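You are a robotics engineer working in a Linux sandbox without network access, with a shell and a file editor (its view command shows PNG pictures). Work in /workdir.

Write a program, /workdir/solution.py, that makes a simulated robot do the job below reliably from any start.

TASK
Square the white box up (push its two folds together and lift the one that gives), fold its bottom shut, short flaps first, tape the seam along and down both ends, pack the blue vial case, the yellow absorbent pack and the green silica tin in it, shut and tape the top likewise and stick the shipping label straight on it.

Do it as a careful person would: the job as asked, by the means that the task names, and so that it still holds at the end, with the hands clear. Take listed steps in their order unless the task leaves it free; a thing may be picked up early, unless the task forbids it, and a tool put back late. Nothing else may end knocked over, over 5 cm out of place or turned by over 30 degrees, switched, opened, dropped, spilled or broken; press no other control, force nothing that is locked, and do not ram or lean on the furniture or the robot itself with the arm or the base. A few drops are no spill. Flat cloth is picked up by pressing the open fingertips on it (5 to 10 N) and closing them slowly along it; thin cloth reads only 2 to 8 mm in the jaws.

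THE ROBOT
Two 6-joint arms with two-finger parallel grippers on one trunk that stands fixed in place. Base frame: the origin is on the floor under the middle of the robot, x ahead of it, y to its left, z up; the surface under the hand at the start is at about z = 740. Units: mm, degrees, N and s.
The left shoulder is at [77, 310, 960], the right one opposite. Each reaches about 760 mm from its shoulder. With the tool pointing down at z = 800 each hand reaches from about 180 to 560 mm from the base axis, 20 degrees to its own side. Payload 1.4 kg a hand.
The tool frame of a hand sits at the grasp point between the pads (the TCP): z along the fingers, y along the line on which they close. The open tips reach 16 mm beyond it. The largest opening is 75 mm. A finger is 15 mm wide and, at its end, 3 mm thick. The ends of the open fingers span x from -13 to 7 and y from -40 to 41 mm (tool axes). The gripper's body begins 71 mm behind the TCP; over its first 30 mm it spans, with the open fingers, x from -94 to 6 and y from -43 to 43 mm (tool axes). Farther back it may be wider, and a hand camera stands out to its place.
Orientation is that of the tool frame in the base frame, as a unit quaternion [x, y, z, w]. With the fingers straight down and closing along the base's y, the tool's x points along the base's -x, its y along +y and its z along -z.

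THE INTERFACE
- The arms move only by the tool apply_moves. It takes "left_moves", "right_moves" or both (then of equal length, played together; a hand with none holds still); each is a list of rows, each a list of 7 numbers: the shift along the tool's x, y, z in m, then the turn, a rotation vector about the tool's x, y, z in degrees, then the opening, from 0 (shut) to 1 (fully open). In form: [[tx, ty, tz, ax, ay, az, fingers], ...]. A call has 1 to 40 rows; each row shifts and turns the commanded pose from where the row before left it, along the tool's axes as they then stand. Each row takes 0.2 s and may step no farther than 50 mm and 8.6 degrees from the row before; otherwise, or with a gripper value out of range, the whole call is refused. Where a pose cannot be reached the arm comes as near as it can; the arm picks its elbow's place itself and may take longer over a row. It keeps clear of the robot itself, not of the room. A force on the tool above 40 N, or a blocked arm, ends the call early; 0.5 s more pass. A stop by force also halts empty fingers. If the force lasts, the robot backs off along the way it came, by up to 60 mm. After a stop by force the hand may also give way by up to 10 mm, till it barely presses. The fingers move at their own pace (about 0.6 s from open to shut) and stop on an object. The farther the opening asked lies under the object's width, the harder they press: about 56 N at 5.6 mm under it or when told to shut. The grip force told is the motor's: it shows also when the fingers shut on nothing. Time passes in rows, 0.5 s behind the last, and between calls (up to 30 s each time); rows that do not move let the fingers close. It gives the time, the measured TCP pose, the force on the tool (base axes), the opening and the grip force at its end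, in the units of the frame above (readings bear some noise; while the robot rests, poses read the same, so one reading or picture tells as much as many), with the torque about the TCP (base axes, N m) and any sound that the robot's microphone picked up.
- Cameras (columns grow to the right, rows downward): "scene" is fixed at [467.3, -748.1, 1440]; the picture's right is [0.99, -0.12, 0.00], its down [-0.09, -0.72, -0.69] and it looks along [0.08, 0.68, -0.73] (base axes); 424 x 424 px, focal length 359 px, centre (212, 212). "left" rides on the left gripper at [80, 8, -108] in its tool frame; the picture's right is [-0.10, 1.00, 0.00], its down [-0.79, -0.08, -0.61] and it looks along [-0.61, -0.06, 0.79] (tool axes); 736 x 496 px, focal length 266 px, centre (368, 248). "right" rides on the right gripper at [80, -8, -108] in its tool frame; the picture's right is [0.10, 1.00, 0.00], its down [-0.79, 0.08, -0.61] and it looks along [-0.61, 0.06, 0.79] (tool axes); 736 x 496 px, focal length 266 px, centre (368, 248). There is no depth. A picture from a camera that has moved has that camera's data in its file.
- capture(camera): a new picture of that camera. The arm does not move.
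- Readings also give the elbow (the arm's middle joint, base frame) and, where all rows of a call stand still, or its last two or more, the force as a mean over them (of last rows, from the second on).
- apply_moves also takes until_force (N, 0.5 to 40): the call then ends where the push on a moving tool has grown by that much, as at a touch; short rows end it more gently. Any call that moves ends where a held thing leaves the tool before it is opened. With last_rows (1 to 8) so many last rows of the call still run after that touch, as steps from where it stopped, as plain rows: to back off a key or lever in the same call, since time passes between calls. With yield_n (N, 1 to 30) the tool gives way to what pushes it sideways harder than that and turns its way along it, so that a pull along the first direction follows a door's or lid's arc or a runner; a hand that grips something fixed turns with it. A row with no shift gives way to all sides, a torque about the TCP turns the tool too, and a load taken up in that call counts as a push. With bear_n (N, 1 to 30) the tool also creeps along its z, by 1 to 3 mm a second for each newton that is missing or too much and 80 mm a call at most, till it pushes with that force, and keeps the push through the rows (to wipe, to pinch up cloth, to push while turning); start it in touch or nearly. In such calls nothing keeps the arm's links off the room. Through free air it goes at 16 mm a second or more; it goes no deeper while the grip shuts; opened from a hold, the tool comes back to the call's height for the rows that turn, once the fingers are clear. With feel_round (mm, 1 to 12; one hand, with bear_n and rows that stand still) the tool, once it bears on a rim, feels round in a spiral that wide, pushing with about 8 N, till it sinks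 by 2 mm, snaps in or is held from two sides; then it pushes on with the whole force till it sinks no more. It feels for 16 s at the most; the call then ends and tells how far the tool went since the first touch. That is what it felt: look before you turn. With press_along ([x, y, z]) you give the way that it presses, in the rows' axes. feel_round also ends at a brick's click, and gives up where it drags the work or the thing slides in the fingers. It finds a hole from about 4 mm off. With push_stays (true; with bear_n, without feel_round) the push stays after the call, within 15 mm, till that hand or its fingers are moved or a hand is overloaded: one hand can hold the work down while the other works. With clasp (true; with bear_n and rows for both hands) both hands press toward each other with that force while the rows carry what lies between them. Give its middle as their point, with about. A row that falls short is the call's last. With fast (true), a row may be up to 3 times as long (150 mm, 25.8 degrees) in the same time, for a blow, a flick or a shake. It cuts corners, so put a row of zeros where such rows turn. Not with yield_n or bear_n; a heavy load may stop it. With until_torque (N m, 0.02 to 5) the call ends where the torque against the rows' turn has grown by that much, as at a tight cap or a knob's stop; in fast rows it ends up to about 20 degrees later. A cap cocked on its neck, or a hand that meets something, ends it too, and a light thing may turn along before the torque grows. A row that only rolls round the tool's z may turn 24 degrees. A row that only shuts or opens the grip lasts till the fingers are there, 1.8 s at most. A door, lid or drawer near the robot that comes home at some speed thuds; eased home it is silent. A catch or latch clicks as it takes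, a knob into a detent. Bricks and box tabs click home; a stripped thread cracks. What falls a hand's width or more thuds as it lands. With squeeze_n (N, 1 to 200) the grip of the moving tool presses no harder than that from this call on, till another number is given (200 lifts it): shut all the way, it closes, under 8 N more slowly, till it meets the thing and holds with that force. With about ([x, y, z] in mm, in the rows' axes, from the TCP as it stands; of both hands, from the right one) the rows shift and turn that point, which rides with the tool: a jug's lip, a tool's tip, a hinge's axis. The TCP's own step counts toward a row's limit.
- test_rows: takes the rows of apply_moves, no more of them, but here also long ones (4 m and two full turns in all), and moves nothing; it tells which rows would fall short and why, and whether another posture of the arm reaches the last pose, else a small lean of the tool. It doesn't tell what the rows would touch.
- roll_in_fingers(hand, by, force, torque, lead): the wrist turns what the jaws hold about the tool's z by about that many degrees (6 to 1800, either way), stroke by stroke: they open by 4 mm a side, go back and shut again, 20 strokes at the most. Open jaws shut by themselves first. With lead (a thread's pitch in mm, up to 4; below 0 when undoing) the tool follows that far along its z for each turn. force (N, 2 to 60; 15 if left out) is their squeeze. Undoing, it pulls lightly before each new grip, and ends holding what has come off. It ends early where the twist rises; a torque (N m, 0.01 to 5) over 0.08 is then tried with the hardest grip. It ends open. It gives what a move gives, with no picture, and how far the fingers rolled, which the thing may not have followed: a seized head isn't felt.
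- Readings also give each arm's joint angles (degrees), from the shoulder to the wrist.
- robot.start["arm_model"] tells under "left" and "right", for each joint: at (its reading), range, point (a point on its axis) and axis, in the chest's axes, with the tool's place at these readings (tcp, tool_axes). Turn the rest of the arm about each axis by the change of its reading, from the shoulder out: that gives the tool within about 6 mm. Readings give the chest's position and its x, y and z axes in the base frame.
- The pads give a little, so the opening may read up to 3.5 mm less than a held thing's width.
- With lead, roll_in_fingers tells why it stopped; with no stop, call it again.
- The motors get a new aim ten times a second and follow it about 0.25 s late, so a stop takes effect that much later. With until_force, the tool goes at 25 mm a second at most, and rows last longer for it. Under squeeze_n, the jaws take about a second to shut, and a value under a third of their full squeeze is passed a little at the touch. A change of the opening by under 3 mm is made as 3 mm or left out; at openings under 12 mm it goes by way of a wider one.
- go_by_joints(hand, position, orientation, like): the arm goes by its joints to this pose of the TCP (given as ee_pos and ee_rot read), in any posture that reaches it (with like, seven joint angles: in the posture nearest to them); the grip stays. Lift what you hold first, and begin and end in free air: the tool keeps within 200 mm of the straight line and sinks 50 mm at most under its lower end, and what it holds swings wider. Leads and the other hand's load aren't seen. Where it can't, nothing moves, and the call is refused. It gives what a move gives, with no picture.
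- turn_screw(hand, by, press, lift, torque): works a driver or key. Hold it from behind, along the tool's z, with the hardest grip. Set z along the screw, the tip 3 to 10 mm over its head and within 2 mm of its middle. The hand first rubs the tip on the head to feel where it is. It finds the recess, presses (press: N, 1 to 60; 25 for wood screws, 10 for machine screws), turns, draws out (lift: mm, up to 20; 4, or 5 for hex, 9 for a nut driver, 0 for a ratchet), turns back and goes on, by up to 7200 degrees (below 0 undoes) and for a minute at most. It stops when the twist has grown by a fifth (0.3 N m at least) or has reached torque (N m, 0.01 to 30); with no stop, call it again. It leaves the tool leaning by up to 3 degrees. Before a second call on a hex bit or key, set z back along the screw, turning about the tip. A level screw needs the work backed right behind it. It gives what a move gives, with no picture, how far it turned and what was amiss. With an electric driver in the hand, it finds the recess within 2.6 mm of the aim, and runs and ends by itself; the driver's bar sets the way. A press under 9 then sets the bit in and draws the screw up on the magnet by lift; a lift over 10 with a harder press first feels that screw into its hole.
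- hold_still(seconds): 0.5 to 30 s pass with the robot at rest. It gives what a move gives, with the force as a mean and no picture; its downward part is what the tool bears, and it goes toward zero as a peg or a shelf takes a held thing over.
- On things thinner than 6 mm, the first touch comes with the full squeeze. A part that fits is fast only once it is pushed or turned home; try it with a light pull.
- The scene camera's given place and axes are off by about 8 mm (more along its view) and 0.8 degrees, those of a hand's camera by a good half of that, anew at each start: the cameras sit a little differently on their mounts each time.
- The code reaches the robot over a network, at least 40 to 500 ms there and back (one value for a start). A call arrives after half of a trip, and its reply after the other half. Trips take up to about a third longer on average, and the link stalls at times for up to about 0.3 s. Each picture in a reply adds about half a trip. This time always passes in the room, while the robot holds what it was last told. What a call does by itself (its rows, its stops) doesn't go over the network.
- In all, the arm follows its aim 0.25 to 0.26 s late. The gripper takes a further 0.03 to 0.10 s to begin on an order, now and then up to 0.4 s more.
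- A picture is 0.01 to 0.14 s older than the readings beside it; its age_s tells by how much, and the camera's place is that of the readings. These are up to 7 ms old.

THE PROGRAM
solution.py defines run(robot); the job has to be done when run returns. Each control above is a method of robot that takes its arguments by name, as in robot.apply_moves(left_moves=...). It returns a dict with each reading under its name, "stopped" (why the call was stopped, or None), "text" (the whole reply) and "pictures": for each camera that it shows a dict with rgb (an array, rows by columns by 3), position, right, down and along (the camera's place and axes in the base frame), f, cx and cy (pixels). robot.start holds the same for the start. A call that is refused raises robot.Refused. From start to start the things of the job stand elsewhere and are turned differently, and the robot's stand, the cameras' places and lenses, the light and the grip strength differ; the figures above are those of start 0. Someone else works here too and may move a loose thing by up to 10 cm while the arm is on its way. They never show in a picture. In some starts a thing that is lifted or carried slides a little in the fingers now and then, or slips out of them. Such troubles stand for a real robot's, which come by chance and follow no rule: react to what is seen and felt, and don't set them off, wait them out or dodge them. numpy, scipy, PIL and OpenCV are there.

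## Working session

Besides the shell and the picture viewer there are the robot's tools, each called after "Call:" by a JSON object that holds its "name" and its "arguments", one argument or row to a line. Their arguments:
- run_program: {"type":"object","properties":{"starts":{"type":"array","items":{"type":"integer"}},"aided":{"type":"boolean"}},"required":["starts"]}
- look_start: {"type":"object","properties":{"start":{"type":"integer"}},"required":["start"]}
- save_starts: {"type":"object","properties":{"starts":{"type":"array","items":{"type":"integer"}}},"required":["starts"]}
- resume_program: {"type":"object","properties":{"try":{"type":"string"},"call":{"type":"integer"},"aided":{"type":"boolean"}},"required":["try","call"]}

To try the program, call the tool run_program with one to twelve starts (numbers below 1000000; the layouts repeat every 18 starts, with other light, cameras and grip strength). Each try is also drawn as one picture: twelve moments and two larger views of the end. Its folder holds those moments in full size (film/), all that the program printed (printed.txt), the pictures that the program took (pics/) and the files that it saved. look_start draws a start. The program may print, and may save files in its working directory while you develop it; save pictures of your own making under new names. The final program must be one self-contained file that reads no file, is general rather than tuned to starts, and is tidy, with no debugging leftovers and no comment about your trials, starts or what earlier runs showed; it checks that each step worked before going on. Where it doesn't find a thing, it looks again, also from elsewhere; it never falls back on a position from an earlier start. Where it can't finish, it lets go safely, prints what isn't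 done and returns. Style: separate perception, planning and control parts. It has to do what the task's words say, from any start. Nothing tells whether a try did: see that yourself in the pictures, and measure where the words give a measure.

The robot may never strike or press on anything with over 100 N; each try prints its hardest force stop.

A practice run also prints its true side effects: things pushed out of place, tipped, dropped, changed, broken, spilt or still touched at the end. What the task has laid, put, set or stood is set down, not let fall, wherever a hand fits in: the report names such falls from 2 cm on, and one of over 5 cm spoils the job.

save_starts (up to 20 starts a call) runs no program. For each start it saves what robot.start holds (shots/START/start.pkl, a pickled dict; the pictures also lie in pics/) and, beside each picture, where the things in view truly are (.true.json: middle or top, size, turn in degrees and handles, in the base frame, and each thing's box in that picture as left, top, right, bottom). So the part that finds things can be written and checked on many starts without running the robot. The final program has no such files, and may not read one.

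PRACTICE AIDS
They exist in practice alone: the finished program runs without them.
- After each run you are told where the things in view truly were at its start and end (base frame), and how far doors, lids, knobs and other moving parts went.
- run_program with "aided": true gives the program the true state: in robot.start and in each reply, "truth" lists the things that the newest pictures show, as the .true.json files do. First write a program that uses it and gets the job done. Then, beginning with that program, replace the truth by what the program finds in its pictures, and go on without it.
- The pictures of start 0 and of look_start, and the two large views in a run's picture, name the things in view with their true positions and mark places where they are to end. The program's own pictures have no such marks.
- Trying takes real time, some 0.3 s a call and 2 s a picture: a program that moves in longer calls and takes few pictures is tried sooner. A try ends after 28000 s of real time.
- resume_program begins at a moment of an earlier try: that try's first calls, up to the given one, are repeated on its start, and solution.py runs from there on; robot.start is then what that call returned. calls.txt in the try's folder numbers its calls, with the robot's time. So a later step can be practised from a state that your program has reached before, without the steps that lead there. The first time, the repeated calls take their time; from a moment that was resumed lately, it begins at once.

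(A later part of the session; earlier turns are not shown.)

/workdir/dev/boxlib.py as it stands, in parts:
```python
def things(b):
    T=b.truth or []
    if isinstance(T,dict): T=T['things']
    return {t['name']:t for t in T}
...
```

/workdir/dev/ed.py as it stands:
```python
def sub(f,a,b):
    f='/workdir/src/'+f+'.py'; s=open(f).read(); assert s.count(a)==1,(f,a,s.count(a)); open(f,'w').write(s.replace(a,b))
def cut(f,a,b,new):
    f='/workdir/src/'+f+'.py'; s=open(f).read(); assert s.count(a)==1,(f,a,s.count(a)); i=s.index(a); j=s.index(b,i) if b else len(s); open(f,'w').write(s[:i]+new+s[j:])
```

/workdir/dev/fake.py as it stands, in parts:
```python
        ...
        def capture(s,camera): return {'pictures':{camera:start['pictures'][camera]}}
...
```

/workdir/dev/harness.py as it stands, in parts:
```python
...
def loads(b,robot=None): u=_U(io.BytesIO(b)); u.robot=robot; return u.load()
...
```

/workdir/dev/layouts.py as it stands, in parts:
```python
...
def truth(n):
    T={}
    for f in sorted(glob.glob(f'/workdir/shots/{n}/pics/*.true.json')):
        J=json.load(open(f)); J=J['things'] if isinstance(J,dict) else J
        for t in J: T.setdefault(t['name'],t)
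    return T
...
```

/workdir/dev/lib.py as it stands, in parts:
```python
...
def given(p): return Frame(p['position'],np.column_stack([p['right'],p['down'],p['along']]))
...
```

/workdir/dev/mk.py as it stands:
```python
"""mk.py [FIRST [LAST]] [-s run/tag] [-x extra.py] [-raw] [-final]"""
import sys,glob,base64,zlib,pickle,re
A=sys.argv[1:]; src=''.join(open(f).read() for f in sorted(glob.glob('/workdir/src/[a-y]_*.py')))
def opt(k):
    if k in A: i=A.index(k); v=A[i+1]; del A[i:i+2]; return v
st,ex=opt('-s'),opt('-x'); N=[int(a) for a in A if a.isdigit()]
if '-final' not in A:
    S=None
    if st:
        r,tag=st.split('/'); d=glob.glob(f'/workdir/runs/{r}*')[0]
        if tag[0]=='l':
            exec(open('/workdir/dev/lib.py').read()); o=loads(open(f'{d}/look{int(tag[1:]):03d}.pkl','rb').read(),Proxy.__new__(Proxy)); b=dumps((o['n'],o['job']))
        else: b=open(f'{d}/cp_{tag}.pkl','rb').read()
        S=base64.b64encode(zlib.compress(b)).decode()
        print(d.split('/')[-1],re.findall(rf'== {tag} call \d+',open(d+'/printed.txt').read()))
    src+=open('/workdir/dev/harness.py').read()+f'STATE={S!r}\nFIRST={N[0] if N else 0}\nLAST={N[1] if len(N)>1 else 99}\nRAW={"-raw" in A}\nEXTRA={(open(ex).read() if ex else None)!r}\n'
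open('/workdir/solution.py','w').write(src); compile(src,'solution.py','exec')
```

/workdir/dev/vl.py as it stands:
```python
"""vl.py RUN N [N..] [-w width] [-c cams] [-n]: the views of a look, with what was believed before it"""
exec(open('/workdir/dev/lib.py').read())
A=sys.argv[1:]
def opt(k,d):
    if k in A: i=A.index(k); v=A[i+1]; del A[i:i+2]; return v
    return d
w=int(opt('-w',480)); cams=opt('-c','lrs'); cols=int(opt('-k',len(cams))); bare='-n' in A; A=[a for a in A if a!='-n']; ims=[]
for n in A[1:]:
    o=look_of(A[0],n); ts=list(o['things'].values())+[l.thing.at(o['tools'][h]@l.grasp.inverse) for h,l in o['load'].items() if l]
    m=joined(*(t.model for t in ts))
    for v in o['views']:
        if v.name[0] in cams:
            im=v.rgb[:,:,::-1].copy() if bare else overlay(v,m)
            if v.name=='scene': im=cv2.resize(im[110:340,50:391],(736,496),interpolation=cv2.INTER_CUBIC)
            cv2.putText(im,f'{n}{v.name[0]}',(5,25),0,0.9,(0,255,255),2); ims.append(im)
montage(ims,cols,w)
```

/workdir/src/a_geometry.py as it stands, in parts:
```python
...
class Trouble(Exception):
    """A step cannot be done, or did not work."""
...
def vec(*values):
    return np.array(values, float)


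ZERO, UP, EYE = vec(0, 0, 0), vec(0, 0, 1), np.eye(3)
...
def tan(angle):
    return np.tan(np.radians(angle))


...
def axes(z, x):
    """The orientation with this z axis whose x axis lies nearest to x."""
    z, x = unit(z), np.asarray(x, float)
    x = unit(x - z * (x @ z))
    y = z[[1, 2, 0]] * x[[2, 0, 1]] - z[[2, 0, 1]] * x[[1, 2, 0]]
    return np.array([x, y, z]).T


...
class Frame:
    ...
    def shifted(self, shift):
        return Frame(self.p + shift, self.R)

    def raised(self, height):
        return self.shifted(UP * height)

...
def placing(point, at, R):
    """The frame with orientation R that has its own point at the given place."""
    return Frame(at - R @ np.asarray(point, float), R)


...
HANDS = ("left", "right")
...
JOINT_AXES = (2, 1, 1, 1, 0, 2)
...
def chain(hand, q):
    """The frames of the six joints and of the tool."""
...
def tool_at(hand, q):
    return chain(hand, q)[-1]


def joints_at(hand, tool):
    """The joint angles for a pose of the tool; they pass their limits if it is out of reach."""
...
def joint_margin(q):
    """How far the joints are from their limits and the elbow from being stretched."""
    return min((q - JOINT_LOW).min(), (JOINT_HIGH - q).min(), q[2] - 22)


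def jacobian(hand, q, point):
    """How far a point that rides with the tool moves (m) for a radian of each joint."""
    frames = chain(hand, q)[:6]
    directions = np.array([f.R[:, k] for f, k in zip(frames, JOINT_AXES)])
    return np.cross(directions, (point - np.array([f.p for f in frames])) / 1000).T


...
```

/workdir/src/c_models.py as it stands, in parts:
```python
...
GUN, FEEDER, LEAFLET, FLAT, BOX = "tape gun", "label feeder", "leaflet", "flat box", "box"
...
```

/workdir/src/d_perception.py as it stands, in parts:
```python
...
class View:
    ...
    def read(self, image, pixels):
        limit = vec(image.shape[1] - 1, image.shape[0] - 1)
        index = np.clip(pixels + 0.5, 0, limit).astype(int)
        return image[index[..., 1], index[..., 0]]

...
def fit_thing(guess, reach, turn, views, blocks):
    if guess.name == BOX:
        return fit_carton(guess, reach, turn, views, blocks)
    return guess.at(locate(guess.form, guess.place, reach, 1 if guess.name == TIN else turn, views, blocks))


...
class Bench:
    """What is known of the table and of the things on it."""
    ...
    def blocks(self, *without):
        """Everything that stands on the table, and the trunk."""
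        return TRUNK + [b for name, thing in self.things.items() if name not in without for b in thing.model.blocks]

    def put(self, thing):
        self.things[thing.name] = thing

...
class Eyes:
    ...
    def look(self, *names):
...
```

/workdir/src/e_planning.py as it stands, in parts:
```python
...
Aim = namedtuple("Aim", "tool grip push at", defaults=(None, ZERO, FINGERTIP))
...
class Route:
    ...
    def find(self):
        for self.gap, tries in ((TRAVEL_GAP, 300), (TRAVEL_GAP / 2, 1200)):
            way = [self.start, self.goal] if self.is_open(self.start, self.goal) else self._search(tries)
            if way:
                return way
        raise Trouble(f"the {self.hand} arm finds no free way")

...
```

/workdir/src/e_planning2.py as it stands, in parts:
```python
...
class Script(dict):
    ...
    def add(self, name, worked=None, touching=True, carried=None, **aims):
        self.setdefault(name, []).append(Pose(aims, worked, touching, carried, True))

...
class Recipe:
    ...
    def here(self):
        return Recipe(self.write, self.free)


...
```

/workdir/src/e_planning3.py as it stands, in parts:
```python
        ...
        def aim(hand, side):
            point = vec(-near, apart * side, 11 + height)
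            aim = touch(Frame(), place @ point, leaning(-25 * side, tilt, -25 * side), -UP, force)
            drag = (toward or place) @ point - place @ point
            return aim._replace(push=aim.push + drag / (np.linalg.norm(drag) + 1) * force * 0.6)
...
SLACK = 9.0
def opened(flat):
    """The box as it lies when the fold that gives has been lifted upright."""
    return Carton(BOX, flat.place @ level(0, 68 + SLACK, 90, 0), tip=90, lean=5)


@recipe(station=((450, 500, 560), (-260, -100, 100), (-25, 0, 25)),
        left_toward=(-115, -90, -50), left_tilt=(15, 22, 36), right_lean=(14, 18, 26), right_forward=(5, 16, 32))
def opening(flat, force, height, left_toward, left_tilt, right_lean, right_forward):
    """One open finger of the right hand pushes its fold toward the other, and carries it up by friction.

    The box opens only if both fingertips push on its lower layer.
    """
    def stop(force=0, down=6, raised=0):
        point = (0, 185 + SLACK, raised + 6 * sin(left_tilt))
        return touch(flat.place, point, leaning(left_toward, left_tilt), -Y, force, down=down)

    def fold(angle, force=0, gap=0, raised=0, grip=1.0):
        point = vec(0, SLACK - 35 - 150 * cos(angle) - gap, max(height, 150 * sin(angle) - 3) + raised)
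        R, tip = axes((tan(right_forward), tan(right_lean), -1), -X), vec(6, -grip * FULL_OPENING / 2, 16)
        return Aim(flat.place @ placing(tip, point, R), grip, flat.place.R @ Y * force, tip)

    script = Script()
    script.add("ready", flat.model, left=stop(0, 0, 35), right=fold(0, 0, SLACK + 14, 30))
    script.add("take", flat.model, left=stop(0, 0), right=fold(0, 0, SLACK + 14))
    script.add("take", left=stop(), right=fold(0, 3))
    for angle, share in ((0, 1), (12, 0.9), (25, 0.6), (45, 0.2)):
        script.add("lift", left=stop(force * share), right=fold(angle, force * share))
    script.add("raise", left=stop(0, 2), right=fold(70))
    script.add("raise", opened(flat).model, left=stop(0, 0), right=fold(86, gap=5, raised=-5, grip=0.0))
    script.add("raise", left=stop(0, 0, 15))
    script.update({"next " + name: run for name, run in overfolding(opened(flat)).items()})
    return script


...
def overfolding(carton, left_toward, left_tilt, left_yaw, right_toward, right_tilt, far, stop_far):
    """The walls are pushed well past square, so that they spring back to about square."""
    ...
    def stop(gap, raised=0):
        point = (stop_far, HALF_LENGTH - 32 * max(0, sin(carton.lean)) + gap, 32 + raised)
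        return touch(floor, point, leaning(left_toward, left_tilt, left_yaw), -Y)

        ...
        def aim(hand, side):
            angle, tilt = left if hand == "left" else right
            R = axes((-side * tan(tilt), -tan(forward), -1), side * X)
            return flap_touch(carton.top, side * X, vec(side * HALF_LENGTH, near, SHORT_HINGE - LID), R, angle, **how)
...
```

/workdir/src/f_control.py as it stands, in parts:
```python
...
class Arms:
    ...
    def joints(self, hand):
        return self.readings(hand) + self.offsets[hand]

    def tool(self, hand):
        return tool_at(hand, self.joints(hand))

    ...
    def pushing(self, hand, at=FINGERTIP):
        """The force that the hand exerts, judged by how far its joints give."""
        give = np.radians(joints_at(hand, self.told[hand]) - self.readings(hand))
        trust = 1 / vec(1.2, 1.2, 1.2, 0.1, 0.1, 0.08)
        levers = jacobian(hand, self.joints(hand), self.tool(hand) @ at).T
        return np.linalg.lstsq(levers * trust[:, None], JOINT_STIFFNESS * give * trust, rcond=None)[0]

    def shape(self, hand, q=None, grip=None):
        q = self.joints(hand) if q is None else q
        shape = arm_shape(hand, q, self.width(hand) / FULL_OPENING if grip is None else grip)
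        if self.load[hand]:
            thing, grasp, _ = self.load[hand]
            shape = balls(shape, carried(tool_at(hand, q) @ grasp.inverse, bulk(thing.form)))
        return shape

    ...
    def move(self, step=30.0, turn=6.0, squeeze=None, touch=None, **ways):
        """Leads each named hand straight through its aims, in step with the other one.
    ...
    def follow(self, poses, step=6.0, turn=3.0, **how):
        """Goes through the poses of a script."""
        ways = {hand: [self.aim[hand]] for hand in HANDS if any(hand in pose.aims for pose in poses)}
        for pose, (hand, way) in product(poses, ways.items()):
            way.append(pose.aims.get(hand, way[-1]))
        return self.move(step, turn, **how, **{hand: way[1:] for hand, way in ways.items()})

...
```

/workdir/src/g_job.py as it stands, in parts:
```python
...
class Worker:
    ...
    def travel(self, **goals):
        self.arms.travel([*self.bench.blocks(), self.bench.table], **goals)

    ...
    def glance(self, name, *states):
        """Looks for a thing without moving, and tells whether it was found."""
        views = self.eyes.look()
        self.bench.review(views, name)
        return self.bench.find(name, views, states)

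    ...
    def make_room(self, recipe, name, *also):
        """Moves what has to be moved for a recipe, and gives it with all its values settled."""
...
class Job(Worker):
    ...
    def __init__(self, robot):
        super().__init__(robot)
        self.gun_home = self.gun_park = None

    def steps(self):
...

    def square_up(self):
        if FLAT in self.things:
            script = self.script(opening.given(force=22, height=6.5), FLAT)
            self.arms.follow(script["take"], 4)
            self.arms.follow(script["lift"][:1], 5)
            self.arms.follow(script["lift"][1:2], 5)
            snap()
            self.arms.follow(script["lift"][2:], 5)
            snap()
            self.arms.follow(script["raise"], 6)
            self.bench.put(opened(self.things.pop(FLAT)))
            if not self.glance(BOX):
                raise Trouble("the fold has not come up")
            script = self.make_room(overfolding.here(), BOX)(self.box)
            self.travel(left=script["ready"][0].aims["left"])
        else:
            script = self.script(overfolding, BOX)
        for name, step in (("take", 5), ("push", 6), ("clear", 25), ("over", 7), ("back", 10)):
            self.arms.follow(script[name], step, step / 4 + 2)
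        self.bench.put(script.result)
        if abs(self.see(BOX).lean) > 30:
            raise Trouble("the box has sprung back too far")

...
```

Call:
{"name": "resume_program", "arguments": {
  "try": "062_start4",
  "call": 82,
  "aided": true
}}

```text
start 4: the program ran to its end; ended at 218 s after 70 calls; force stops 0; side effects: none; picture: runs/063_start4/film.png
truly, at the start (base frame, mm): white box middle [495.0, -25.0, 742.0], turned -90.0 degrees; blue vial case middle [490.0, 277.0, 759.0], turned 91.0 degrees; white box inside top [450.0, -25.0, 818.0], turned -90.0 degrees; yellow absorbent pack middle [490.0, 149.0, 755.0], turned -100.0 degrees; green silica tin middle [400.0, -365.0, 758.0], turned -90.0 degrees; shipping label middle [615.0, 240.0, 815.0], turned -90.0 degrees; white box back bottom flap middle [406.0, -175.0, 751.0], turned to 0.0 degrees (shut 90.0, open 0.0); white box right bottom flap middle [410.0, -210.0, 744.0], turned to -0.0 degrees (shut 90.0, open 0.0); white box front bottom flap middle [406.0, -25.0, 742.0], turned to 0.0 degrees (shut 90.0, open 0.0); white box left bottom flap middle [410.0, 10.0, 748.0], turned to 0.0 degrees (shut 90.0, open 0.0); white box back wall middle [495.0, -175.0, 751.0], turned to 178.0 degrees (shut 90.0, open 0.0); white box left wall middle [495.0, 10.0, 748.0], turned to 2.0 degrees (shut 90.0, open 0.0); white box right wall middle [495.0, -210.0, 744.0], turned to 2.0 degrees (shut 90.0, open 0.0); label feeder middle [641.0, 240.0, 777.0], turned -90.0 degrees; white box left top flap middle [580.0, 10.0, 748.0], turned to 0.0 degrees (shut 90.0, open 0.0); white box back top flap middle [584.0, -175.0, 751.0], turned to 0.0 degrees (shut 90.0, open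 0.0)
truly, at the end (base frame, mm): white box middle [521.0, -108.0, 742.0], turned -93.0 degrees; blue vial case middle [440.0, 450.0, 759.0], turned 92.0 degrees; white box inside top [477.0, -106.0, 818.0], turned -93.0 degrees; yellow absorbent pack middle [382.0, 564.0, 755.0], turned -84.0 degrees; green silica tin middle [398.0, -382.0, 758.0], turned -82.0 degrees; shipping label middle [615.0, 240.0, 815.0], turned -90.0 degrees; white box right wall middle [511.0, -293.0, 744.0], turned to 2.0 degrees (shut 90.0, open 0.0); white box back wall middle [513.0, -258.0, 751.0], turned to 178.0 degrees (shut 90.0, open 0.0); white box back top flap middle [602.0, -263.0, 751.0], turned to 0.0 degrees (shut 90.0, open 0.0); white box back bottom flap middle [425.0, -253.0, 751.0], turned to 0.0 degrees (shut 90.0, open 0.0); white box left wall middle [523.0, -73.0, 748.0], turned to 2.0 degrees (shut 90.0, open 0.0); red tape gun middle [529.0, -446.0, 769.0], turned 10.0 degrees; white box left bottom flap middle [438.0, -68.0, 748.0], turned to 0.1 degrees (shut 90.0, open 0.0); white box left top flap middle [608.0, -78.0, 748.0], turned to 0.1 degrees (shut 90.0, open 0.0); white box front bottom flap middle [433.0, -103.0, 742.0], turned to 0.0 degrees (shut 90.0, open 0.0); white box front top flap middle [610.0, -113.0, 742.0], turned to 0.0 degrees (shut 90.0, open 0.0)
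truly, parts that move: white box back bottom flap turns from 90 (shut) to 0 (open) degrees: 0 at the start, 0 to 0 on the way, 0 at the end; white box right bottom flap turns from 90 (shut) to 0 (open) degrees: -0 at the start, -0 to -0 on the way, -0 at the end; white box front bottom flap turns from 90 (shut) to 0 (open) degrees: 0 at the start, 0 to 0 on the way, 0 at the end; white box left bottom flap turns from 90 (shut) to 0 (open) degrees: 0 at the start, 0 to 0.1 on the way, 0.1 at the end; white box back wall turns from 90 (shut) to 0 (open) degrees: 178 at the start, 172.4 to 178 on the way, 178 at the end; white box left wall turns from 90 (shut) to 0 (open) degrees: 2 at the start, 2 to 7.6 on the way, 2 at the end; white box right wall turns from 90 (shut) to 0 (open) degrees: 2 at the start, 2 to 7.6 on the way, 2 at the end; white box left top flap turns from 90 (shut) to 0 (open) degrees: 0 at the start, 0 to 0.1 on the way, 0.1 at the end
  [85] l case NOT FOUND, guess (429,456,-85) T (440,450,92) z759 1s
  [85] at box (521,-112,-1) T (518,-117,-2) 0s
height 6.5 ['8:2/2', '14:2/2', '20:2/2', '27:2/2', '30:2/2']
  [104] l case NOT FOUND, guess (429,456,-85) T (440,450,92) z759 1s
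  [104] at box (521,-102,-2) T (519,-107,-2) 0s
height 9 ['9:2/2', '15:8/0']
  [117] l case NOT FOUND, guess (429,456,-85) T (440,450,92) z759 1s
  [117] at box (521,-95,-1) T (520,-101,-2) 0s
height 11 ['-1:2/0', '1:2/0', '1:2/0', '1:2/0', '1:2/0']
  [136] l case NOT FOUND, guess (429,456,-85) T (440,450,92) z759 1s
  [136] at box (519,-137,-0) T (519,-144,-2) 0s
height 13 ['-0:2/0', '-0:2/1', '1:2/0', '1:2/0', '2:2/0']
== 1 call 152 t=218
```

```bash
cd /workdir && cat > /tmp/p.py <<'E'
from ed import *
f='src/e_planning3.py'
sub(f,"left_tilt=(15, 22, 36), right_lean=(14, 18, 26)","left_tilt=(20, 28, 36), right_lean=(14, 18, 26)")
sub(f,"def opening(flat, force, height,","def opening(flat, height,")
sub(f,"The box opens only if both fingertips push on its lower layer.","The box opens only if both fingertips push at about the height at which its two layers meet.")
sub(f,'''    script.add("take", left=stop(), right=fold(0, 3))
    for angle, share in ((0, 1), (12, 0.9), (25, 0.6), (45, 0.2)):
        script.add("lift", left=stop(force * share), right=fold(angle, force * share))
''','''    script.add("take", left=stop(), right=fold(0, 0, -6))
    script.add("take", left=stop(10), right=fold(0, 10))
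    for angle, force in ((10, 12), (10, 28), (16, 20), (26, 10), (45, 5)):
        script.add("lift", left=stop(force), right=fold(angle, force))
''')
f='src/g_job.py'
cut(f,"    def square_up(self):","        for name, step in ((\"take\", 5), (\"push\", 6)",'''    def lift_fold(self):
        """Opens the flat box, pushing a little higher or lower each time that it does not give."""
        def span():
            return np.linalg.norm(np.subtract(*(self.arms.tool(hand) @ self.arms.aim[hand].at for hand in HANDS)))

        for _ in range(5):
            script = self.script(opening.given(height=self.fold_height), FLAT)
            self.arms.follow(script["take"], 4)
            flat_span = span()
            if self.arms.pushing("right") @ self.things[FLAT].place.R[:, 1] < 5:
                self.fold_height -= 2.2
            else:
                self.arms.follow(script["lift"], 5)
                if span() < flat_span - 10:
                    self.arms.follow(script["raise"], 6)
                    self.bench.put(opened(self.things.pop(FLAT)))
                    return
                self.arms.follow(script["lift"][-2:-4:-1] + script["take"][:-3:-1], 5)
                self.fold_height += 1.6
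            self.arms.follow(script["ready"], 8)
        raise Trouble("the fold does not give")

    def square_up(self):
        if FLAT in self.things:
            self.lift_fold()
            if not self.glance(BOX):
                raise Trouble("the fold has not come up")
            script = self.make_room(overfolding.here(), BOX)(self.box)
            self.travel(left=script["ready"][0].aims["left"])
        else:
            script = self.script(overfolding, BOX)
''')
sub(f,"        self.gun_home = self.gun_park = None\n","        self.gun_home, self.fold_height = None, 8.5\n")
E
cat dev/ed.py; PYTHONPATH=dev python /tmp/p.py && sed -n '/def square_up/,/def stand_up/p' src/g_job.py; echo 'JOB.fold_height=8.5' > dev/x0.py; python dev/mk.py 1 4 -s 062/l82 -x dev/x0.py
```

```text
def sub(f,a,b):
    f='/workdir/src/'+f+'.py'; s=open(f).read(); assert s.count(a)==1,(f,a,s.count(a)); open(f,'w').write(s.replace(a,b))
def cut(f,a,b,new):
    f='/workdir/src/'+f+'.py'; s=open(f).read(); assert s.count(a)==1,(f,a,s.count(a)); i=s.index(a); j=s.index(b,i) if b else len(s); open(f,'w').write(s[:i]+new+s[j:])
062_start4 []Traceback (most recent call last):
  File "/tmp/p.py", line 3, in <module>
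    sub(f,"left_tilt=(15, 22, 36), right_lean=(14, 18, 26)","left_tilt=(20, 28, 36), right_lean=(14, 18, 26)")
    ~~~^^^^^^^^^^^^^^^^^^^^^^^^^^^^^^^^^^^^^^^^^^^^^^^^^^^^^^^^^^^^^^^^^^^^^^^^^^^^^^^^^^^^^^^^^^^^^^^^^^^^^^^
  File "/workdir/dev/ed.py", line 2, in sub
    f='/workdir/src/'+f+'.py'; s=open(f).read(); assert s.count(a)==1,(f,a,s.count(a)); open(f,'w').write(s.replace(a,b))
                                 ~~~~^^^
FileNotFoundError: [Errno 2] No such file or directory: '/workdir/src/src/e_planning3.py.py'
```

Call:
{"name": "resume_program", "arguments": {
  "try": "062_start4",
  "call": 82,
  "aided": true
}}

```text
start 4: the program ran to its end; ended at 156 s after 19 calls; force stops 0; side effects: none; picture: runs/064_start4/film.png
truly, at the start (base frame, mm): white box middle [495.0, -25.0, 742.0], turned -90.0 degrees; blue vial case middle [490.0, 277.0, 759.0], turned 91.0 degrees; white box inside top [450.0, -25.0, 818.0], turned -90.0 degrees; yellow absorbent pack middle [490.0, 149.0, 755.0], turned -100.0 degrees; green silica tin middle [400.0, -365.0, 758.0], turned -90.0 degrees; shipping label middle [615.0, 240.0, 815.0], turned -90.0 degrees; white box back bottom flap middle [406.0, -175.0, 751.0], turned to 0.0 degrees (shut 90.0, open 0.0); white box right bottom flap middle [410.0, -210.0, 744.0], turned to -0.0 degrees (shut 90.0, open 0.0); white box front bottom flap middle [406.0, -25.0, 742.0], turned to 0.0 degrees (shut 90.0, open 0.0); white box left bottom flap middle [410.0, 10.0, 748.0], turned to 0.0 degrees (shut 90.0, open 0.0); white box back wall middle [495.0, -175.0, 751.0], turned to 178.0 degrees (shut 90.0, open 0.0); white box left wall middle [495.0, 10.0, 748.0], turned to 2.0 degrees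 (shut 90.0, open 0.0); white box right wall middle [495.0, -210.0, 744.0], turned to 2.0 degrees (shut 90.0, open 0.0); label feeder middle [641.0, 240.0, 777.0], turned -90.0 degrees; white box left top flap middle [580.0, 10.0, 748.0], turned to 0.0 degrees (shut 90.0, open 0.0); white box back top flap middle [584.0, -175.0, 751.0], turned to 0.0 degrees (shut 90.0, open 0.0)
truly, at the end (base frame, mm): white box middle [527.0, -29.0, 742.0], turned -90.0 degrees; white box inside top [482.0, -29.0, 819.0], turned -90.0 degrees; green silica tin middle [400.0, -365.0, 758.0], turned -90.0 degrees; shipping label middle [615.0, 240.0, 815.0], turned -90.0 degrees; white box left wall middle [527.0, 6.0, 748.0], turned to 2.0 degrees (shut 90.0, open 0.0); white box left bottom flap middle [442.0, 6.0, 748.0], turned to 0.1 degrees (shut 90.0, open 0.0); white box left top flap middle [612.0, 6.0, 748.0], turned to 0.1 degrees (shut 90.0, open 0.0); white box front bottom flap middle [438.0, -29.0, 742.0], turned to -0.0 degrees (shut 90.0, open 0.0); white box back wall middle [527.0, -179.0, 751.0], turned to 178.0 degrees (shut 90.0, open 0.0); white box front top flap middle [616.0, -29.0, 742.0], turned to 0.1 degrees (shut 90.0, open 0.0); white box right wall middle [527.0, -214.0, 744.0], turned to 2.0 degrees (shut 90.0, open 0.0); white box back bottom flap middle [438.0, -179.0, 751.0], turned to 0.3 degrees (shut 90.0, open 0.0); white box right bottom flap middle [442.0, -214.0, 744.0], turned to 0.1 degrees (shut 90.0, open 0.0); white box back top flap middle [616.0, -179.0, 751.0], turned to 0.3 degrees (shut 90.0, open 0.0); white box right top flap middle [612.0, -214.0, 744.0], turned to 0.0 degrees (shut 90.0, open 0.0); label feeder middle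 [641.0, 240.0, 777.0], turned -90.0 degrees
truly, parts that move: white box back bottom flap turns from 90 (shut) to 0 (open) degrees: 0 at the start, 0 to 0.3 on the way, 0.3 at the end; white box right bottom flap turns from 90 (shut) to 0 (open) degrees: -0 at the start, -0 to 0.1 on the way, 0.1 at the end; white box front bottom flap turns from 90 (shut) to 0 (open) degrees: 0 at the start, 0 to 0 on the way, -0 at the end; white box left bottom flap turns from 90 (shut) to 0 (open) degrees: 0 at the start, 0 to 0.1 on the way, 0.1 at the end; white box back wall turns from 90 (shut) to 0 (open) degrees: 178 at the start, 178 to 178 on the way, 178 at the end; white box left wall turns from 90 (shut) to 0 (open) degrees: 2 at the start, 2 to 2 on the way, 2 at the end; white box right wall turns from 90 (shut) to 0 (open) degrees: 2 at the start, 2 to 2 on the way, 2 at the end; white box left top flap turns from 90 (shut) to 0 (open) degrees: 0 at the start, 0 to 0.1 on the way, 0.1 at the end
== 1 call 82 t=0
   square the box up
 opening  w1.7 1s  
  [86] l case NOT FOUND, guess (429,456,-85) T (440,450,92) z759 1s
  [86] at box (521,-112,-1) T (518,-117,-2) 0s
  [93]  (520,-106,88) z756 tip90 wall2 
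  [97]  (524,-100,89) z793 tip90 wall2 
  [101] box NOT FOUND, guess (523,-35,89) tip90 lean5 [0,0,0,0] T (527,-104,89) z746 tip90 wall2  5s
ERR Trouble('the fold has not come up') ['square_up:2136']
== err call 101 t=155
```

```bash
cd /workdir && cat > dev/ed.py <<'E'
def path(f): return '/workdir/src/'+f.replace('src/','').replace('.py','')+'.py'
def sub(f,a,b):
    f=path(f); s=open(f).read(); assert s.count(a)==1,(f,a,s.count(a)); open(f,'w').write(s.replace(a,b))
def cut(f,a,b,new):
    f=path(f); s=open(f).read(); assert s.count(a)==1,(f,a,s.count(a)); i=s.index(a); j=s.index(b,i) if b else len(s); open(f,'w').write(s[:i]+new+s[j:])
E
PYTHONPATH=dev python /tmp/p.py && sed -n '/def square_up/,/def stand_up/p' src/g_job.py; python dev/mk.py 1 4 -s 062/l82 -x dev/x0.py
```

```text
    def square_up(self):
        if FLAT in self.things:
            self.lift_fold()
            if not self.glance(BOX):
                raise Trouble("the fold has not come up")
            script = self.make_room(overfolding.here(), BOX)(self.box)
            self.travel(left=script["ready"][0].aims["left"])
        else:
            script = self.script(overfolding, BOX)
        for name, step in (("take", 5), ("push", 6), ("clear", 25), ("over", 7), ("back", 10)):
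            self.arms.follow(script[name], step, step / 4 + 2)
        self.bench.put(script.result)
        if abs(self.see(BOX).lean) > 30:
            raise Trouble("the box has sprung back too far")

    def stand_up(self):
062_start4 []
```

Call:
{"name": "resume_program", "arguments": {
  "try": "062_start4",
  "call": 82,
  "aided": true
}}

```text
start 4: the program ran to its end; ended at 177 s after 17 calls; force stops 1, the hardest at 40 N; side effects: none; picture: runs/065_start4/film.png
truly, at the start (base frame, mm): white box middle [495.0, -25.0, 742.0], turned -90.0 degrees; blue vial case middle [490.0, 277.0, 759.0], turned 91.0 degrees; white box inside top [450.0, -25.0, 818.0], turned -90.0 degrees; yellow absorbent pack middle [490.0, 149.0, 755.0], turned -100.0 degrees; green silica tin middle [400.0, -365.0, 758.0], turned -90.0 degrees; shipping label middle [615.0, 240.0, 815.0], turned -90.0 degrees; white box back bottom flap middle [406.0, -175.0, 751.0], turned to 0.0 degrees (shut 90.0, open 0.0); white box right bottom flap middle [410.0, -210.0, 744.0], turned to -0.0 degrees (shut 90.0, open 0.0); white box front bottom flap middle [406.0, -25.0, 742.0], turned to 0.0 degrees (shut 90.0, open 0.0); white box left bottom flap middle [410.0, 10.0, 748.0], turned to 0.0 degrees (shut 90.0, open 0.0); white box back wall middle [495.0, -175.0, 751.0], turned to 178.0 degrees (shut 90.0, open 0.0); white box left wall middle [495.0, 10.0, 748.0], turned to 2.0 degrees (shut 90.0, open 0.0); white box right wall middle [495.0, -210.0, 744.0], turned to 2.0 degrees (shut 90.0, open 0.0); label feeder middle [641.0, 240.0, 777.0], turned -90.0 degrees; white box left top flap middle [580.0, 10.0, 748.0], turned to 0.0 degrees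 (shut 90.0, open 0.0); white box back top flap middle [584.0, -175.0, 751.0], turned to 0.0 degrees (shut 90.0, open 0.0)
truly, at the end (base frame, mm): white box middle [525.0, -27.0, 742.0], turned -91.0 degrees; white box inside top [480.0, -26.0, 818.0], turned -91.0 degrees; green silica tin middle [400.0, -365.0, 758.0], turned -90.0 degrees; shipping label middle [615.0, 240.0, 815.0], turned -90.0 degrees; white box left wall middle [525.0, 14.0, 773.0], turned to 21.5 degrees (shut 90.0, open 0.0); white box back wall middle [522.0, -166.0, 801.0], turned to 158.5 degrees (shut 90.0, open 0.0); white box left top flap middle [610.0, 13.0, 773.0], turned to 0.0 degrees (shut 90.0, open 0.0); white box left bottom flap middle [440.0, 16.0, 773.0], turned to 0.0 degrees (shut 90.0, open 0.0); white box back top flap middle [611.0, -168.0, 801.0], turned to 0.0 degrees (shut 90.0, open 0.0); white box back bottom flap middle [433.0, -164.0, 801.0], turned to 0.0 degrees (shut 90.0, open 0.0); white box right wall middle [521.0, -207.0, 769.0], turned to 21.5 degrees (shut 90.0, open 0.0); white box front top flap middle [613.0, -28.0, 742.0], turned to 0.0 degrees (shut 90.0, open 0.0); white box front bottom flap middle [436.0, -25.0, 742.0], turned to 0.1 degrees (shut 90.0, open 0.0); white box right top flap middle [606.0, -209.0, 769.0], turned to -0.0 degrees (shut 90.0, open 0.0); white box right bottom flap middle [436.0, -205.0, 769.0], turned to -0.0 degrees (shut 90.0, open 0.0); label feeder middle [641.0, 240.0, 777.0], turned -90.0 degrees
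truly, parts that move: white box back bottom flap turns from 90 (shut) to 0 (open) degrees: 0 at the start, 0 to 0 on the way, 0 at the end; white box right bottom flap turns from 90 (shut) to 0 (open) degrees: -0 at the start, -0 to -0 on the way, -0 at the end; white box front bottom flap turns from 90 (shut) to 0 (open) degrees: 0 at the start, 0 to 0.1 on the way, 0.1 at the end; white box left bottom flap turns from 90 (shut) to 0 (open) degrees: 0 at the start, 0 to 0 on the way, 0 at the end; white box back wall turns from 90 (shut) to 0 (open) degrees: 178 at the start, 139.6 to 178 on the way, 158.5 at the end; white box left wall turns from 90 (shut) to 0 (open) degrees: 2 at the start, 2 to 40.4 on the way, 21.5 at the end; white box right wall turns from 90 (shut) to 0 (open) degrees: 2 at the start, 2 to 40.4 on the way, 21.5 at the end; white box left top flap turns from 90 (shut) to 0 (open) degrees: 0 at the start, 0 to 0 on the way, 0 at the end
== 1 call 82 t=0
   square the box up
 opening  w1.7 1s  
  [86] l case NOT FOUND, guess (429,456,-85) T (440,450,92) z759 1s
  [86] at box (527,-112,-1) T (518,-117,-2) 0s
 opening  w2.1 1s  
  [95] l case (433,455,-88) T (440,450,92) z759 0s
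  [95] at box (529,-104,-1) T (519,-108,-2) 0s
  [99] heard None stopped stopped in row 14 (right hand): the force on the tool passed its limit at 40 N (the readings are from after the stop); the commanded pose is now the measured one
ERR Trouble('a move was stopped: stopped in row 14 (right hand): the force on the tool passed its limit at 40 N (the readings are from after the stop); the commanded pose is now the measured one') ['square_up:2149', 'lift_fold:2139', 'follow:1854', 'move:1846']
== err call 99 t=176
```

```bash
cd /workdir && cat $(dev/last)/moves.txt; python dev/vl.py 065 86 95 -w 600 -c lrs -k 3
```

```text
83 prepare 1r | l at [525 85 777] off [-0.2 -1.3 -0.1] 1d ask [0 0 0] push [-1 1 1] F [-4 1 -1] w 0.0 | r at [523 -277 793] off [-0.4 -0.4 -0.7] 0d ask [0 0 0] push [-1 0 1] F [-3 0 1] w 74.9
87 prepare 1r | l at [528 85 777] off [-0.1 -1.7 0.2] 0d ask [0 0 0] push [0 0 1] F [7 -2 -1] w 0.0 | r at [530 -277 793] off [-1.6 0.1 -0.7] 0d ask [0 0 0] push [-1 0 1] F [-5 1 1] w 74.9
88 lift_fold 21r | l at [531 82 743] off [-1.3 -6.3 4. ] 1d ask [0 -10 -6] push [0 -9 -7] F [5 9 8] w 0.0 | r at [524 -288 748] off [-2.3 6.6 1.1] 1d ask [0 10 0] push [0 9 -1] F [-3 -6 1] w 75.0
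89 lift_fold 29r | l at [531 82 743] off [-1.9 -4.6 2.4] 1d ask [0 -5 -6] push [0 -4 -6] F [1 5 9] w 0.0 | r at [525 -244 843] off [3.4 -21.6 -0.6] 6d ask [0 5 0] push [-1 12 0] F [-3 -11 0] w 75.0
90 lift_fold 27r | l at [531 82 743] off [-1.2 -1.9 1.4] 1d ask [0 0 -6] push [0 0 -7] F [-6 2 8] w 0.0 | r at [524 -282 748] off [-2.5 -2.7 -1.1] 1d ask [0 0 0] push [0 1 1] F [3 -2 -1] w 75.0
91 lift_fold 6r | l at [531 82 778] off [0. -0.4 -3. ] 0d ask [0 0 0] push [0 2 3] F [2 0 -2] w 0.0 | r at [524 -311 778] off [-1.6 -0.2 -2.2] 1d ask [0 0 0] push [-1 0 3] F [3 0 -2] w 74.9
92 prepare 1r | l at [528 85 777] off [-0.9 -1.1 -3. ] 0d ask [0 0 0] push [0 2 3] F [5 -1 -1] w 0.0 | r at [530 -277 794] off [-1.7 -0.1 -1.8] 1d ask [0 0 0] push [-1 0 2] F [3 0 -2] w 74.9
96 prepare 1r | l at [530 93 777] off [-0.7 -1.4 -2.4] 0d ask [0 0 0] push [0 2 3] F [-3 0 -1] w 0.0 | r at [531 -268 794] off [-3.2 -0.9 -2.1] 0d ask [0 0 0] push [0 0 2] F [0 -1 -1] w 74.9
97 lift_fold 21r | l at [532 90 743] off [-1.5 -6.2 2.9] 1d ask [0 -10 -6] push [0 -8 -6] F [-4 9 7] w 0.0 | r at [525 -280 750] off [-1.7 6.3 1.8] 1d ask [0 10 0] push [0 9 -2] F [-2 -6 -1] w 75.0
98 lift_fold 29r | l at [532 90 743] off [-1.5 -5.2 2.4] 1d ask [0 -5 -6] push [0 -3 -6] F [-1 5 9] w 0.0 | r at [526 -236 843] off [0.7 -2.8 -0.8] 1d ask [0 5 0] push [0 6 1] F [-4 -5 0] w 75.0
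99 lift_fold 16r | l at [532 90 758] off [-0.3 -3.1 -10.9] 1d ask [0 0 0] push [0 0 0] F [0 0 0] w 0.0 | r at [528 -145 882] off [-0.2 -10.8 11.7] 2d ask [0 0 0] push [0 0 0] F [3 0 -1] w 4.0
```

View /workdir/v/a.png

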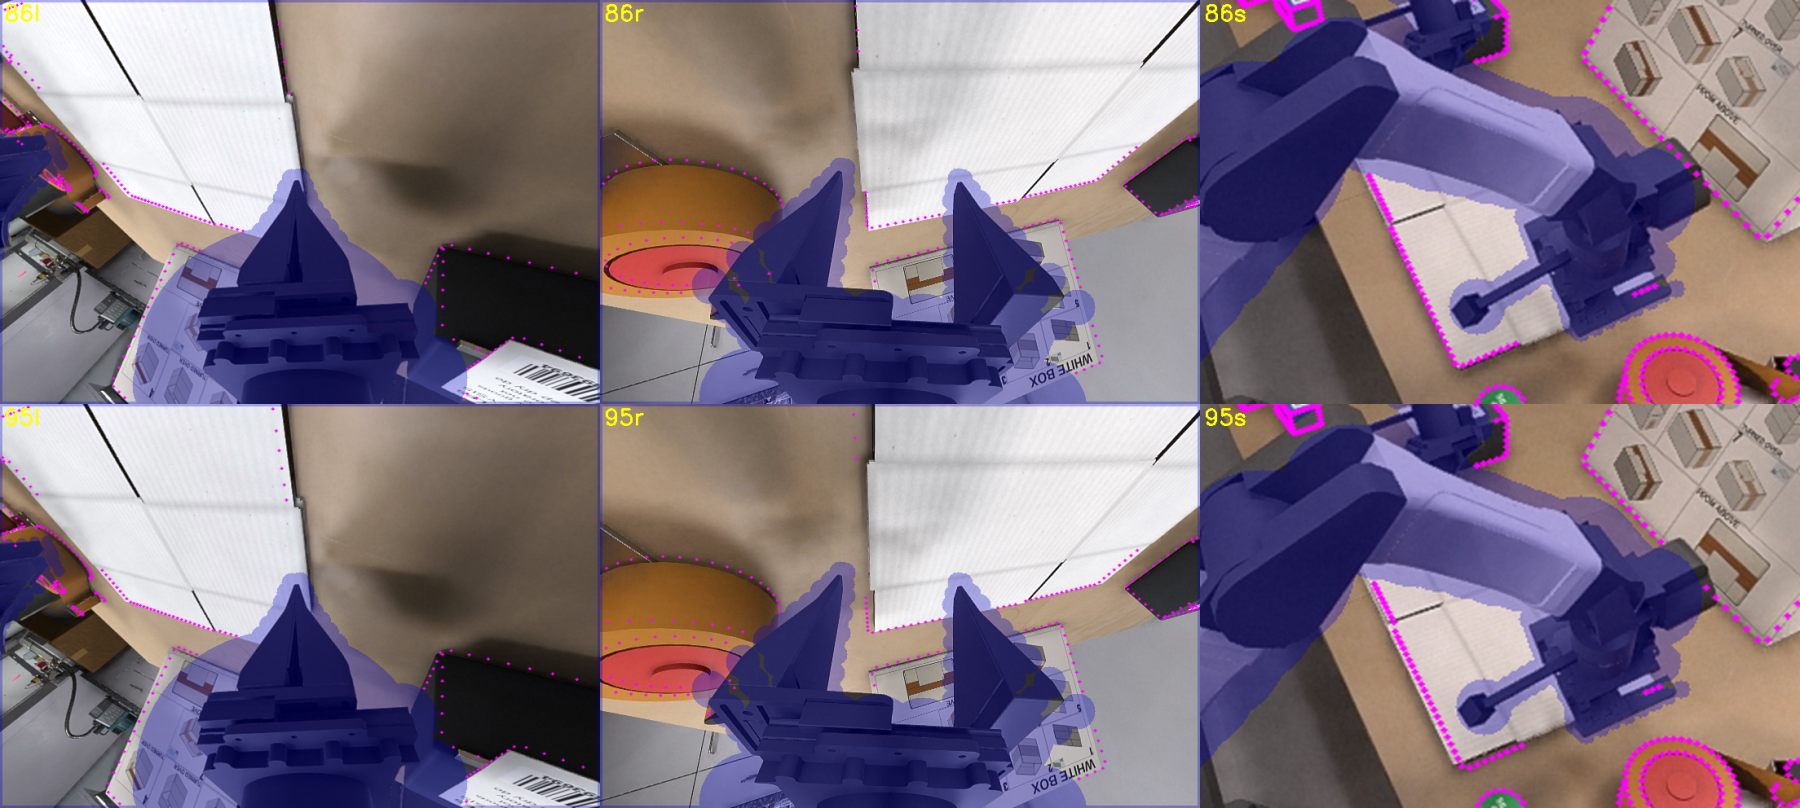

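```bash
cd /workdir && export OMP_NUM_THREADS=1 && cat > /tmp/t.py <<'E'
exec(open('/workdir/dev/lib.py').read())
n,job=loads(open(glob.glob('/workdir/runs/065*/cp_err.pkl')[0],'rb').read())
for h in HANDS:
    q=job.arms.joints(h); print(h,q,joint_margin(q),job.arms.tool(h).p)
s=opening(job.things[FLAT],height=10)
for k,r in s.items():
    print(k,[ (joints_at('right',p.aims['right'].tool)[2:5]).round().tolist() for p in r if 'right' in p.aims])
def amp(h,q):
    t=tool_at(h,q); fr=chain(h,q)[:6]; d=np.array([f.R[:,k] for f,k in zip(fr,JOINT_AXES)])
    J=np.vstack([jacobian(h,q,t.p),d.T]); W=np.linalg.inv(J.T)[:3]
    return np.linalg.norm(W,axis=0)
print(amp('right',job.arms.joints('right')))
for e in (22,30,35,40,50,60,90): print(e,amp('right',vec(15,60,e,70,10,0)))
E
python /tmp/t.py; ls $(dev/last)/film
```

```text
left [-14.3  66.7  55.8  45.8  24.8 -16.1] 33.815035258879085 [528.5  96.8 759.5]
right [ 11.1  42.1  64.2  54.3 -11.7  16.4] 33.73453383310209 [ 529.  -160.9  909.7]
ready [[79.0, 38.0, -18.0]]
take [[81.0, 33.0, -18.0], [82.0, 32.0, -17.0], [82.0, 32.0, -17.0]]
lift [[81.0, 34.0, -17.0], [81.0, 34.0, -17.0], [80.0, 37.0, -17.0], [78.0, 40.0, -17.0], [73.0, 47.0, -16.0]]
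raise [[64.0, 54.0, -13.0], [65.0, 52.0, -13.0]]
next ready [[83.0, 39.0, 0.0]]
next take [[80.0, 40.0, 1.0]]
next push [[76.0, 42.0, 2.0], [73.0, 43.0, 3.0], [71.0, 43.0, 4.0]]
next clear []
next over [[67.0, 43.0, 5.0], [64.0, 42.0, 6.0], [63.0, 40.0, 7.0]]
next back [[66.0, 43.0, 5.0], [73.0, 43.0, 3.0], [82.0, 39.0, 0.0], [89.0, 34.0, -2.0]]
next then [[161.0, -66.0, 41.0], [149.0, -67.0, 33.0], [140.0, -16.0, 30.0], [113.0, 35.0, 19.0], [89.0, 67.0, 7.0], [83.0, 75.0, 1.0], [64.0, 78.0, 1.0], [85.0, 70.0, -29.0], [96.0, 50.0, -26.0], [108.0, 32.0, -28.0], [108.0, 32.0, -28.0], [98.0, 46.0, -2.0], [101.0, 40.0, -24.0]]
[2.1 4.9 9.1 5.2 0.7 2. ]
22 [ 1.9 26.4 54.  27.7  0.9  1.7]
30 [ 1.9 13.5 27.5 14.2  0.7  1.8]
35 [ 1.9 10.5 21.  11.   0.5  1.9]
40 [ 1.9  8.6 17.1  9.   0.3  1.9]
50 [ 2.   6.4 12.5  6.7  0.   2. ]
60 [2.1 5.2 9.9 5.5 0.4 2.1]
90 [2.7 3.9 6.3 4.1 1.7 2.1]
00_130s.png
01_133s.png
02_133s.png
03_136s.png
04_143s.png
05_143s.png
06_155s.png
07_155s.png
08_160s.png
09_173s.png
10_173s.png
11_177s.png
```

```bash
cd /workdir && python - <<'E'
import cv2,glob,numpy as np
d=sorted(glob.glob('runs/065*/film/*'))
ims=[cv2.imread(f) for f in d[-3:]]; print([i.shape for i in ims])
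cv2.imwrite('v/a.png',np.hstack([cv2.resize(i,(600,int(600*i.shape[0]/i.shape[1]))) for i in ims[1:]]))
E
tail -4 $(dev/last)/calls.txt
```

```text
[(400, 640, 3), (400, 640, 3), (400, 640, 3)]
96 161.6 s apply_moves
97 166.5 s apply_moves
98 173.1 s apply_moves
99 176.5 s apply_moves
```

View /workdir/v/a.png

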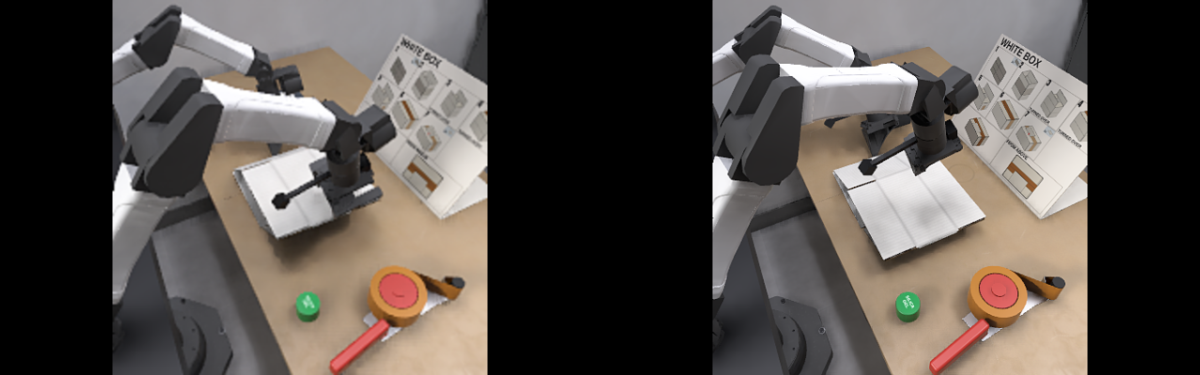

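```bash
cd /workdir && cat > dev/x1.py <<'E'
A=JOB.arms; SLACK=2.0
def wall():
    R_.capture(camera='scene'); return R_.truth['white box right wall']['now']
def tipz(): return (A.tool('right')@A.aim['right'].at)[2]-740
Bench.find=lambda s,name,views,others=(): (s.put(fit_thing(s.things[name],20,8,views,s.blocks(name))),True)[1]
for kind,height in [('open',h) for h in (8,9.5,11,12.5,14)]+[('shut',h) for h in (6.5,8,9.5,11,12.5,14)]:
    JOB.bench.find(FLAT,JOB.eyes.look('left','right')); flat=JOB.things[FLAT]
    s=opening(flat,height=height)
    def fold(z,F=0,gap=0,down=0):
        p=vec(0,SLACK-185-gap,z)
        if kind=='open': R,tip,g=axes((tan(12),tan(18),-1),(-1,0.15,0)),vec(6,-37.5,16),1.0
        else: R,tip,g=axes((tan(12),tan(30),-1),(-1,0.15,0)),vec(6,3,16),0.0
        return Aim(flat.place@placing(tip,p,R),g,flat.place.R@Y*F-UP*down,tip)
    L=s['take'][1].aims['left']; Lf=lambda F: L._replace(push=L.push-flat.place.R@Y*F)
    A.move(8,left=s['ready'][0].aims['left'],right=fold(40,0,16))
    A.move(4,left=[s['take'][0].aims['left'],L],right=[fold(2,0,14),fold(2,0,14,4)]); z0=tipz()
    A.move(4,right=[fold(height,0,14),fold(height,0,-7)]); z1=tipz()
    A.move(4,left=Lf(10),right=fold(height,10)); o=[]; z2=tipz(); f=A.pushing('right')[1]
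    if f>5:
        for F in (10,15,21,28):
            A.move(5,left=Lf(F),right=fold(height+16,F)); w=wall(); o.append(f"{F}:{w:.0f}")
            if w>5: break
        A.move(5,left=[Lf(10),L,L],right=[fold(height,10),fold(height),fold(height,0,14)])
    else: A.move(5,left=L,right=fold(35,0,-6))
    print(kind,height,f'table {z0:.1f} touch {z1:.1f} loaded {z2:.1f} push {f:.0f}',o)
    A.move(8,left=s['ready'][0].aims['left'],right=fold(40,0,16))
t=A.aim['right'].tool.raised(80); n=0
for k in range(8):
    try: A.move(6,right=[Aim(t,1.0),Aim(t.shifted(Y*30),1.0),Aim(t.shifted(Y*45),0.0),Aim(t.shifted(Y*70),0.0)])
    except Trouble: n+=1
print('stops',n)
E
python dev/mk.py 1 1 -s 062/l82 -x dev/x1.py
```

```text
062_start4 []
```

Call:
{"name": "resume_program", "arguments": {
  "try": "062_start4",
  "call": 82,
  "aided": true
}}

```text
start 4: the program ran to its end; ended at 395 s after 180 calls; force stops 0; side effects: none; picture: runs/066_start4/film.png
truly, at the start (base frame, mm): white box middle [495.0, -25.0, 742.0], turned -90.0 degrees; blue vial case middle [490.0, 277.0, 759.0], turned 91.0 degrees; white box inside top [450.0, -25.0, 818.0], turned -90.0 degrees; yellow absorbent pack middle [490.0, 149.0, 755.0], turned -100.0 degrees; green silica tin middle [400.0, -365.0, 758.0], turned -90.0 degrees; shipping label middle [615.0, 240.0, 815.0], turned -90.0 degrees; white box back bottom flap middle [406.0, -175.0, 751.0], turned to 0.0 degrees (shut 90.0, open 0.0); white box right bottom flap middle [410.0, -210.0, 744.0], turned to -0.0 degrees (shut 90.0, open 0.0); white box front bottom flap middle [406.0, -25.0, 742.0], turned to 0.0 degrees (shut 90.0, open 0.0); white box left bottom flap middle [410.0, 10.0, 748.0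], turned to 0.0 degrees (shut 90.0, open 0.0); white box back wall middle [495.0, -175.0, 751.0], turned to 178.0 degrees (shut 90.0, open 0.0); white box left wall middle [495.0, 10.0, 748.0], turned to 2.0 degrees (shut 90.0, open 0.0); white box right wall middle [495.0, -210.0, 744.0], turned to 2.0 degrees (shut 90.0, open 0.0); label feeder middle [641.0, 240.0, 777.0], turned -90.0 degrees; white box left top flap middle [580.0, 10.0, 748.0], turned to 0.0 degrees (shut 90.0, open 0.0); white box back top flap middle [584.0, -175.0, 751.0], turned to 0.0 degrees (shut 90.0, open 0.0)
truly, at the end (base frame, mm): white box middle [524.0, -29.0, 742.0], turned -90.0 degrees; blue vial case middle [440.0, 450.0, 759.0], turned 92.0 degrees; white box inside top [480.0, -29.0, 818.0], turned -90.0 degrees; yellow absorbent pack middle [382.0, 564.0, 755.0], turned -84.0 degrees; green silica tin middle [400.0, -365.0, 758.0], turned -90.0 degrees; shipping label middle [615.0, 240.0, 815.0], turned -90.0 degrees; white box left wall middle [524.0, 6.0, 748.0], turned to 2.0 degrees (shut 90.0, open 0.0); white box left top flap middle [609.0, 6.0, 748.0], turned to 0.0 degrees (shut 90.0, open 0.0); white box left bottom flap middle [439.0, 6.0, 748.0], turned to 0.0 degrees (shut 90.0, open 0.0); white box right wall middle [524.0, -214.0, 744.0], turned to 2.0 degrees (shut 90.0, open 0.0); white box back wall middle [524.0, -179.0, 751.0], turned to 178.0 degrees (shut 90.0, open 0.0); white box right top flap middle [609.0, -214.0, 744.0], turned to -0.0 degrees (shut 90.0, open 0.0); white box front top flap middle [613.0, -29.0, 742.0], turned to 0.0 degrees (shut 90.0, open 0.0); white box right bottom flap middle [439.0, -214.0, 744.0], turned to 0.0 degrees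 (shut 90.0, open 0.0); white box front bottom flap middle [435.0, -29.0, 742.0], turned to 0.3 degrees (shut 90.0, open 0.0); white box back top flap middle [613.0, -179.0, 751.0], turned to 0.0 degrees (shut 90.0, open 0.0)
truly, parts that move: white box back bottom flap turns from 90 (shut) to 0 (open) degrees: 0 at the start, 0 to 0.1 on the way, 0.1 at the end; white box right bottom flap turns from 90 (shut) to 0 (open) degrees: -0 at the start, -0.1 to -0 on the way, 0 at the end; white box front bottom flap turns from 90 (shut) to 0 (open) degrees: 0 at the start, 0 to 0.3 on the way, 0.3 at the end; white box left bottom flap turns from 90 (shut) to 0 (open) degrees: 0 at the start, 0 to 0 on the way, 0 at the end; white box back wall turns from 90 (shut) to 0 (open) degrees: 178 at the start, 170.8 to 178 on the way, 178 at the end; white box left wall turns from 90 (shut) to 0 (open) degrees: 2 at the start, 2 to 9.2 on the way, 2 at the end; white box right wall turns from 90 (shut) to 0 (open) degrees: 2 at the start, 2 to 9.2 on the way, 2 at the end; white box left top flap turns from 90 (shut) to 0 (open) degrees: 0 at the start, 0 to 0 on the way, 0 at the end
open 8 table 1.8 touch 5.8 loaded 7.2 push 8 ['10:2', '15:2', '21:2', '28:2']
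open 9.5 table 1.5 touch 7.2 loaded 10.1 push 9 ['10:2', '15:2', '21:2', '28:2']
open 11 table 1.5 touch 9.0 loaded 10.8 push 9 ['10:2', '15:2', '21:2', '28:2']
open 12.5 table 2.2 touch 9.9 loaded 11.3 push 8 ['10:2', '15:2', '21:9']
open 14 table 1.8 touch 11.0 loaded 12.6 push 8 ['10:2', '15:3', '21:9']
shut 6.5 table 3.0 touch 4.4 loaded 7.1 push 7 ['10:2', '15:2', '21:2', '28:2']
shut 8 table 3.2 touch 4.6 loaded 7.8 push 6 ['10:2', '15:2', '21:2', '28:2']
shut 9.5 table 2.7 touch 5.0 loaded 9.1 push 7 ['10:2', '15:2', '21:2', '28:2']
shut 11 table 3.7 touch 5.8 loaded 10.7 push 7 ['10:2', '15:2', '21:2', '28:2']
shut 12.5 table 2.9 touch 6.3 loaded 10.7 push 8 ['10:2', '15:2', '21:2', '28:2']
shut 14 table 3.1 touch 8.8 loaded 12.8 push 7 ['10:2', '15:2', '21:2', '28:2']
stops 0
== 1 call 262 t=395
```

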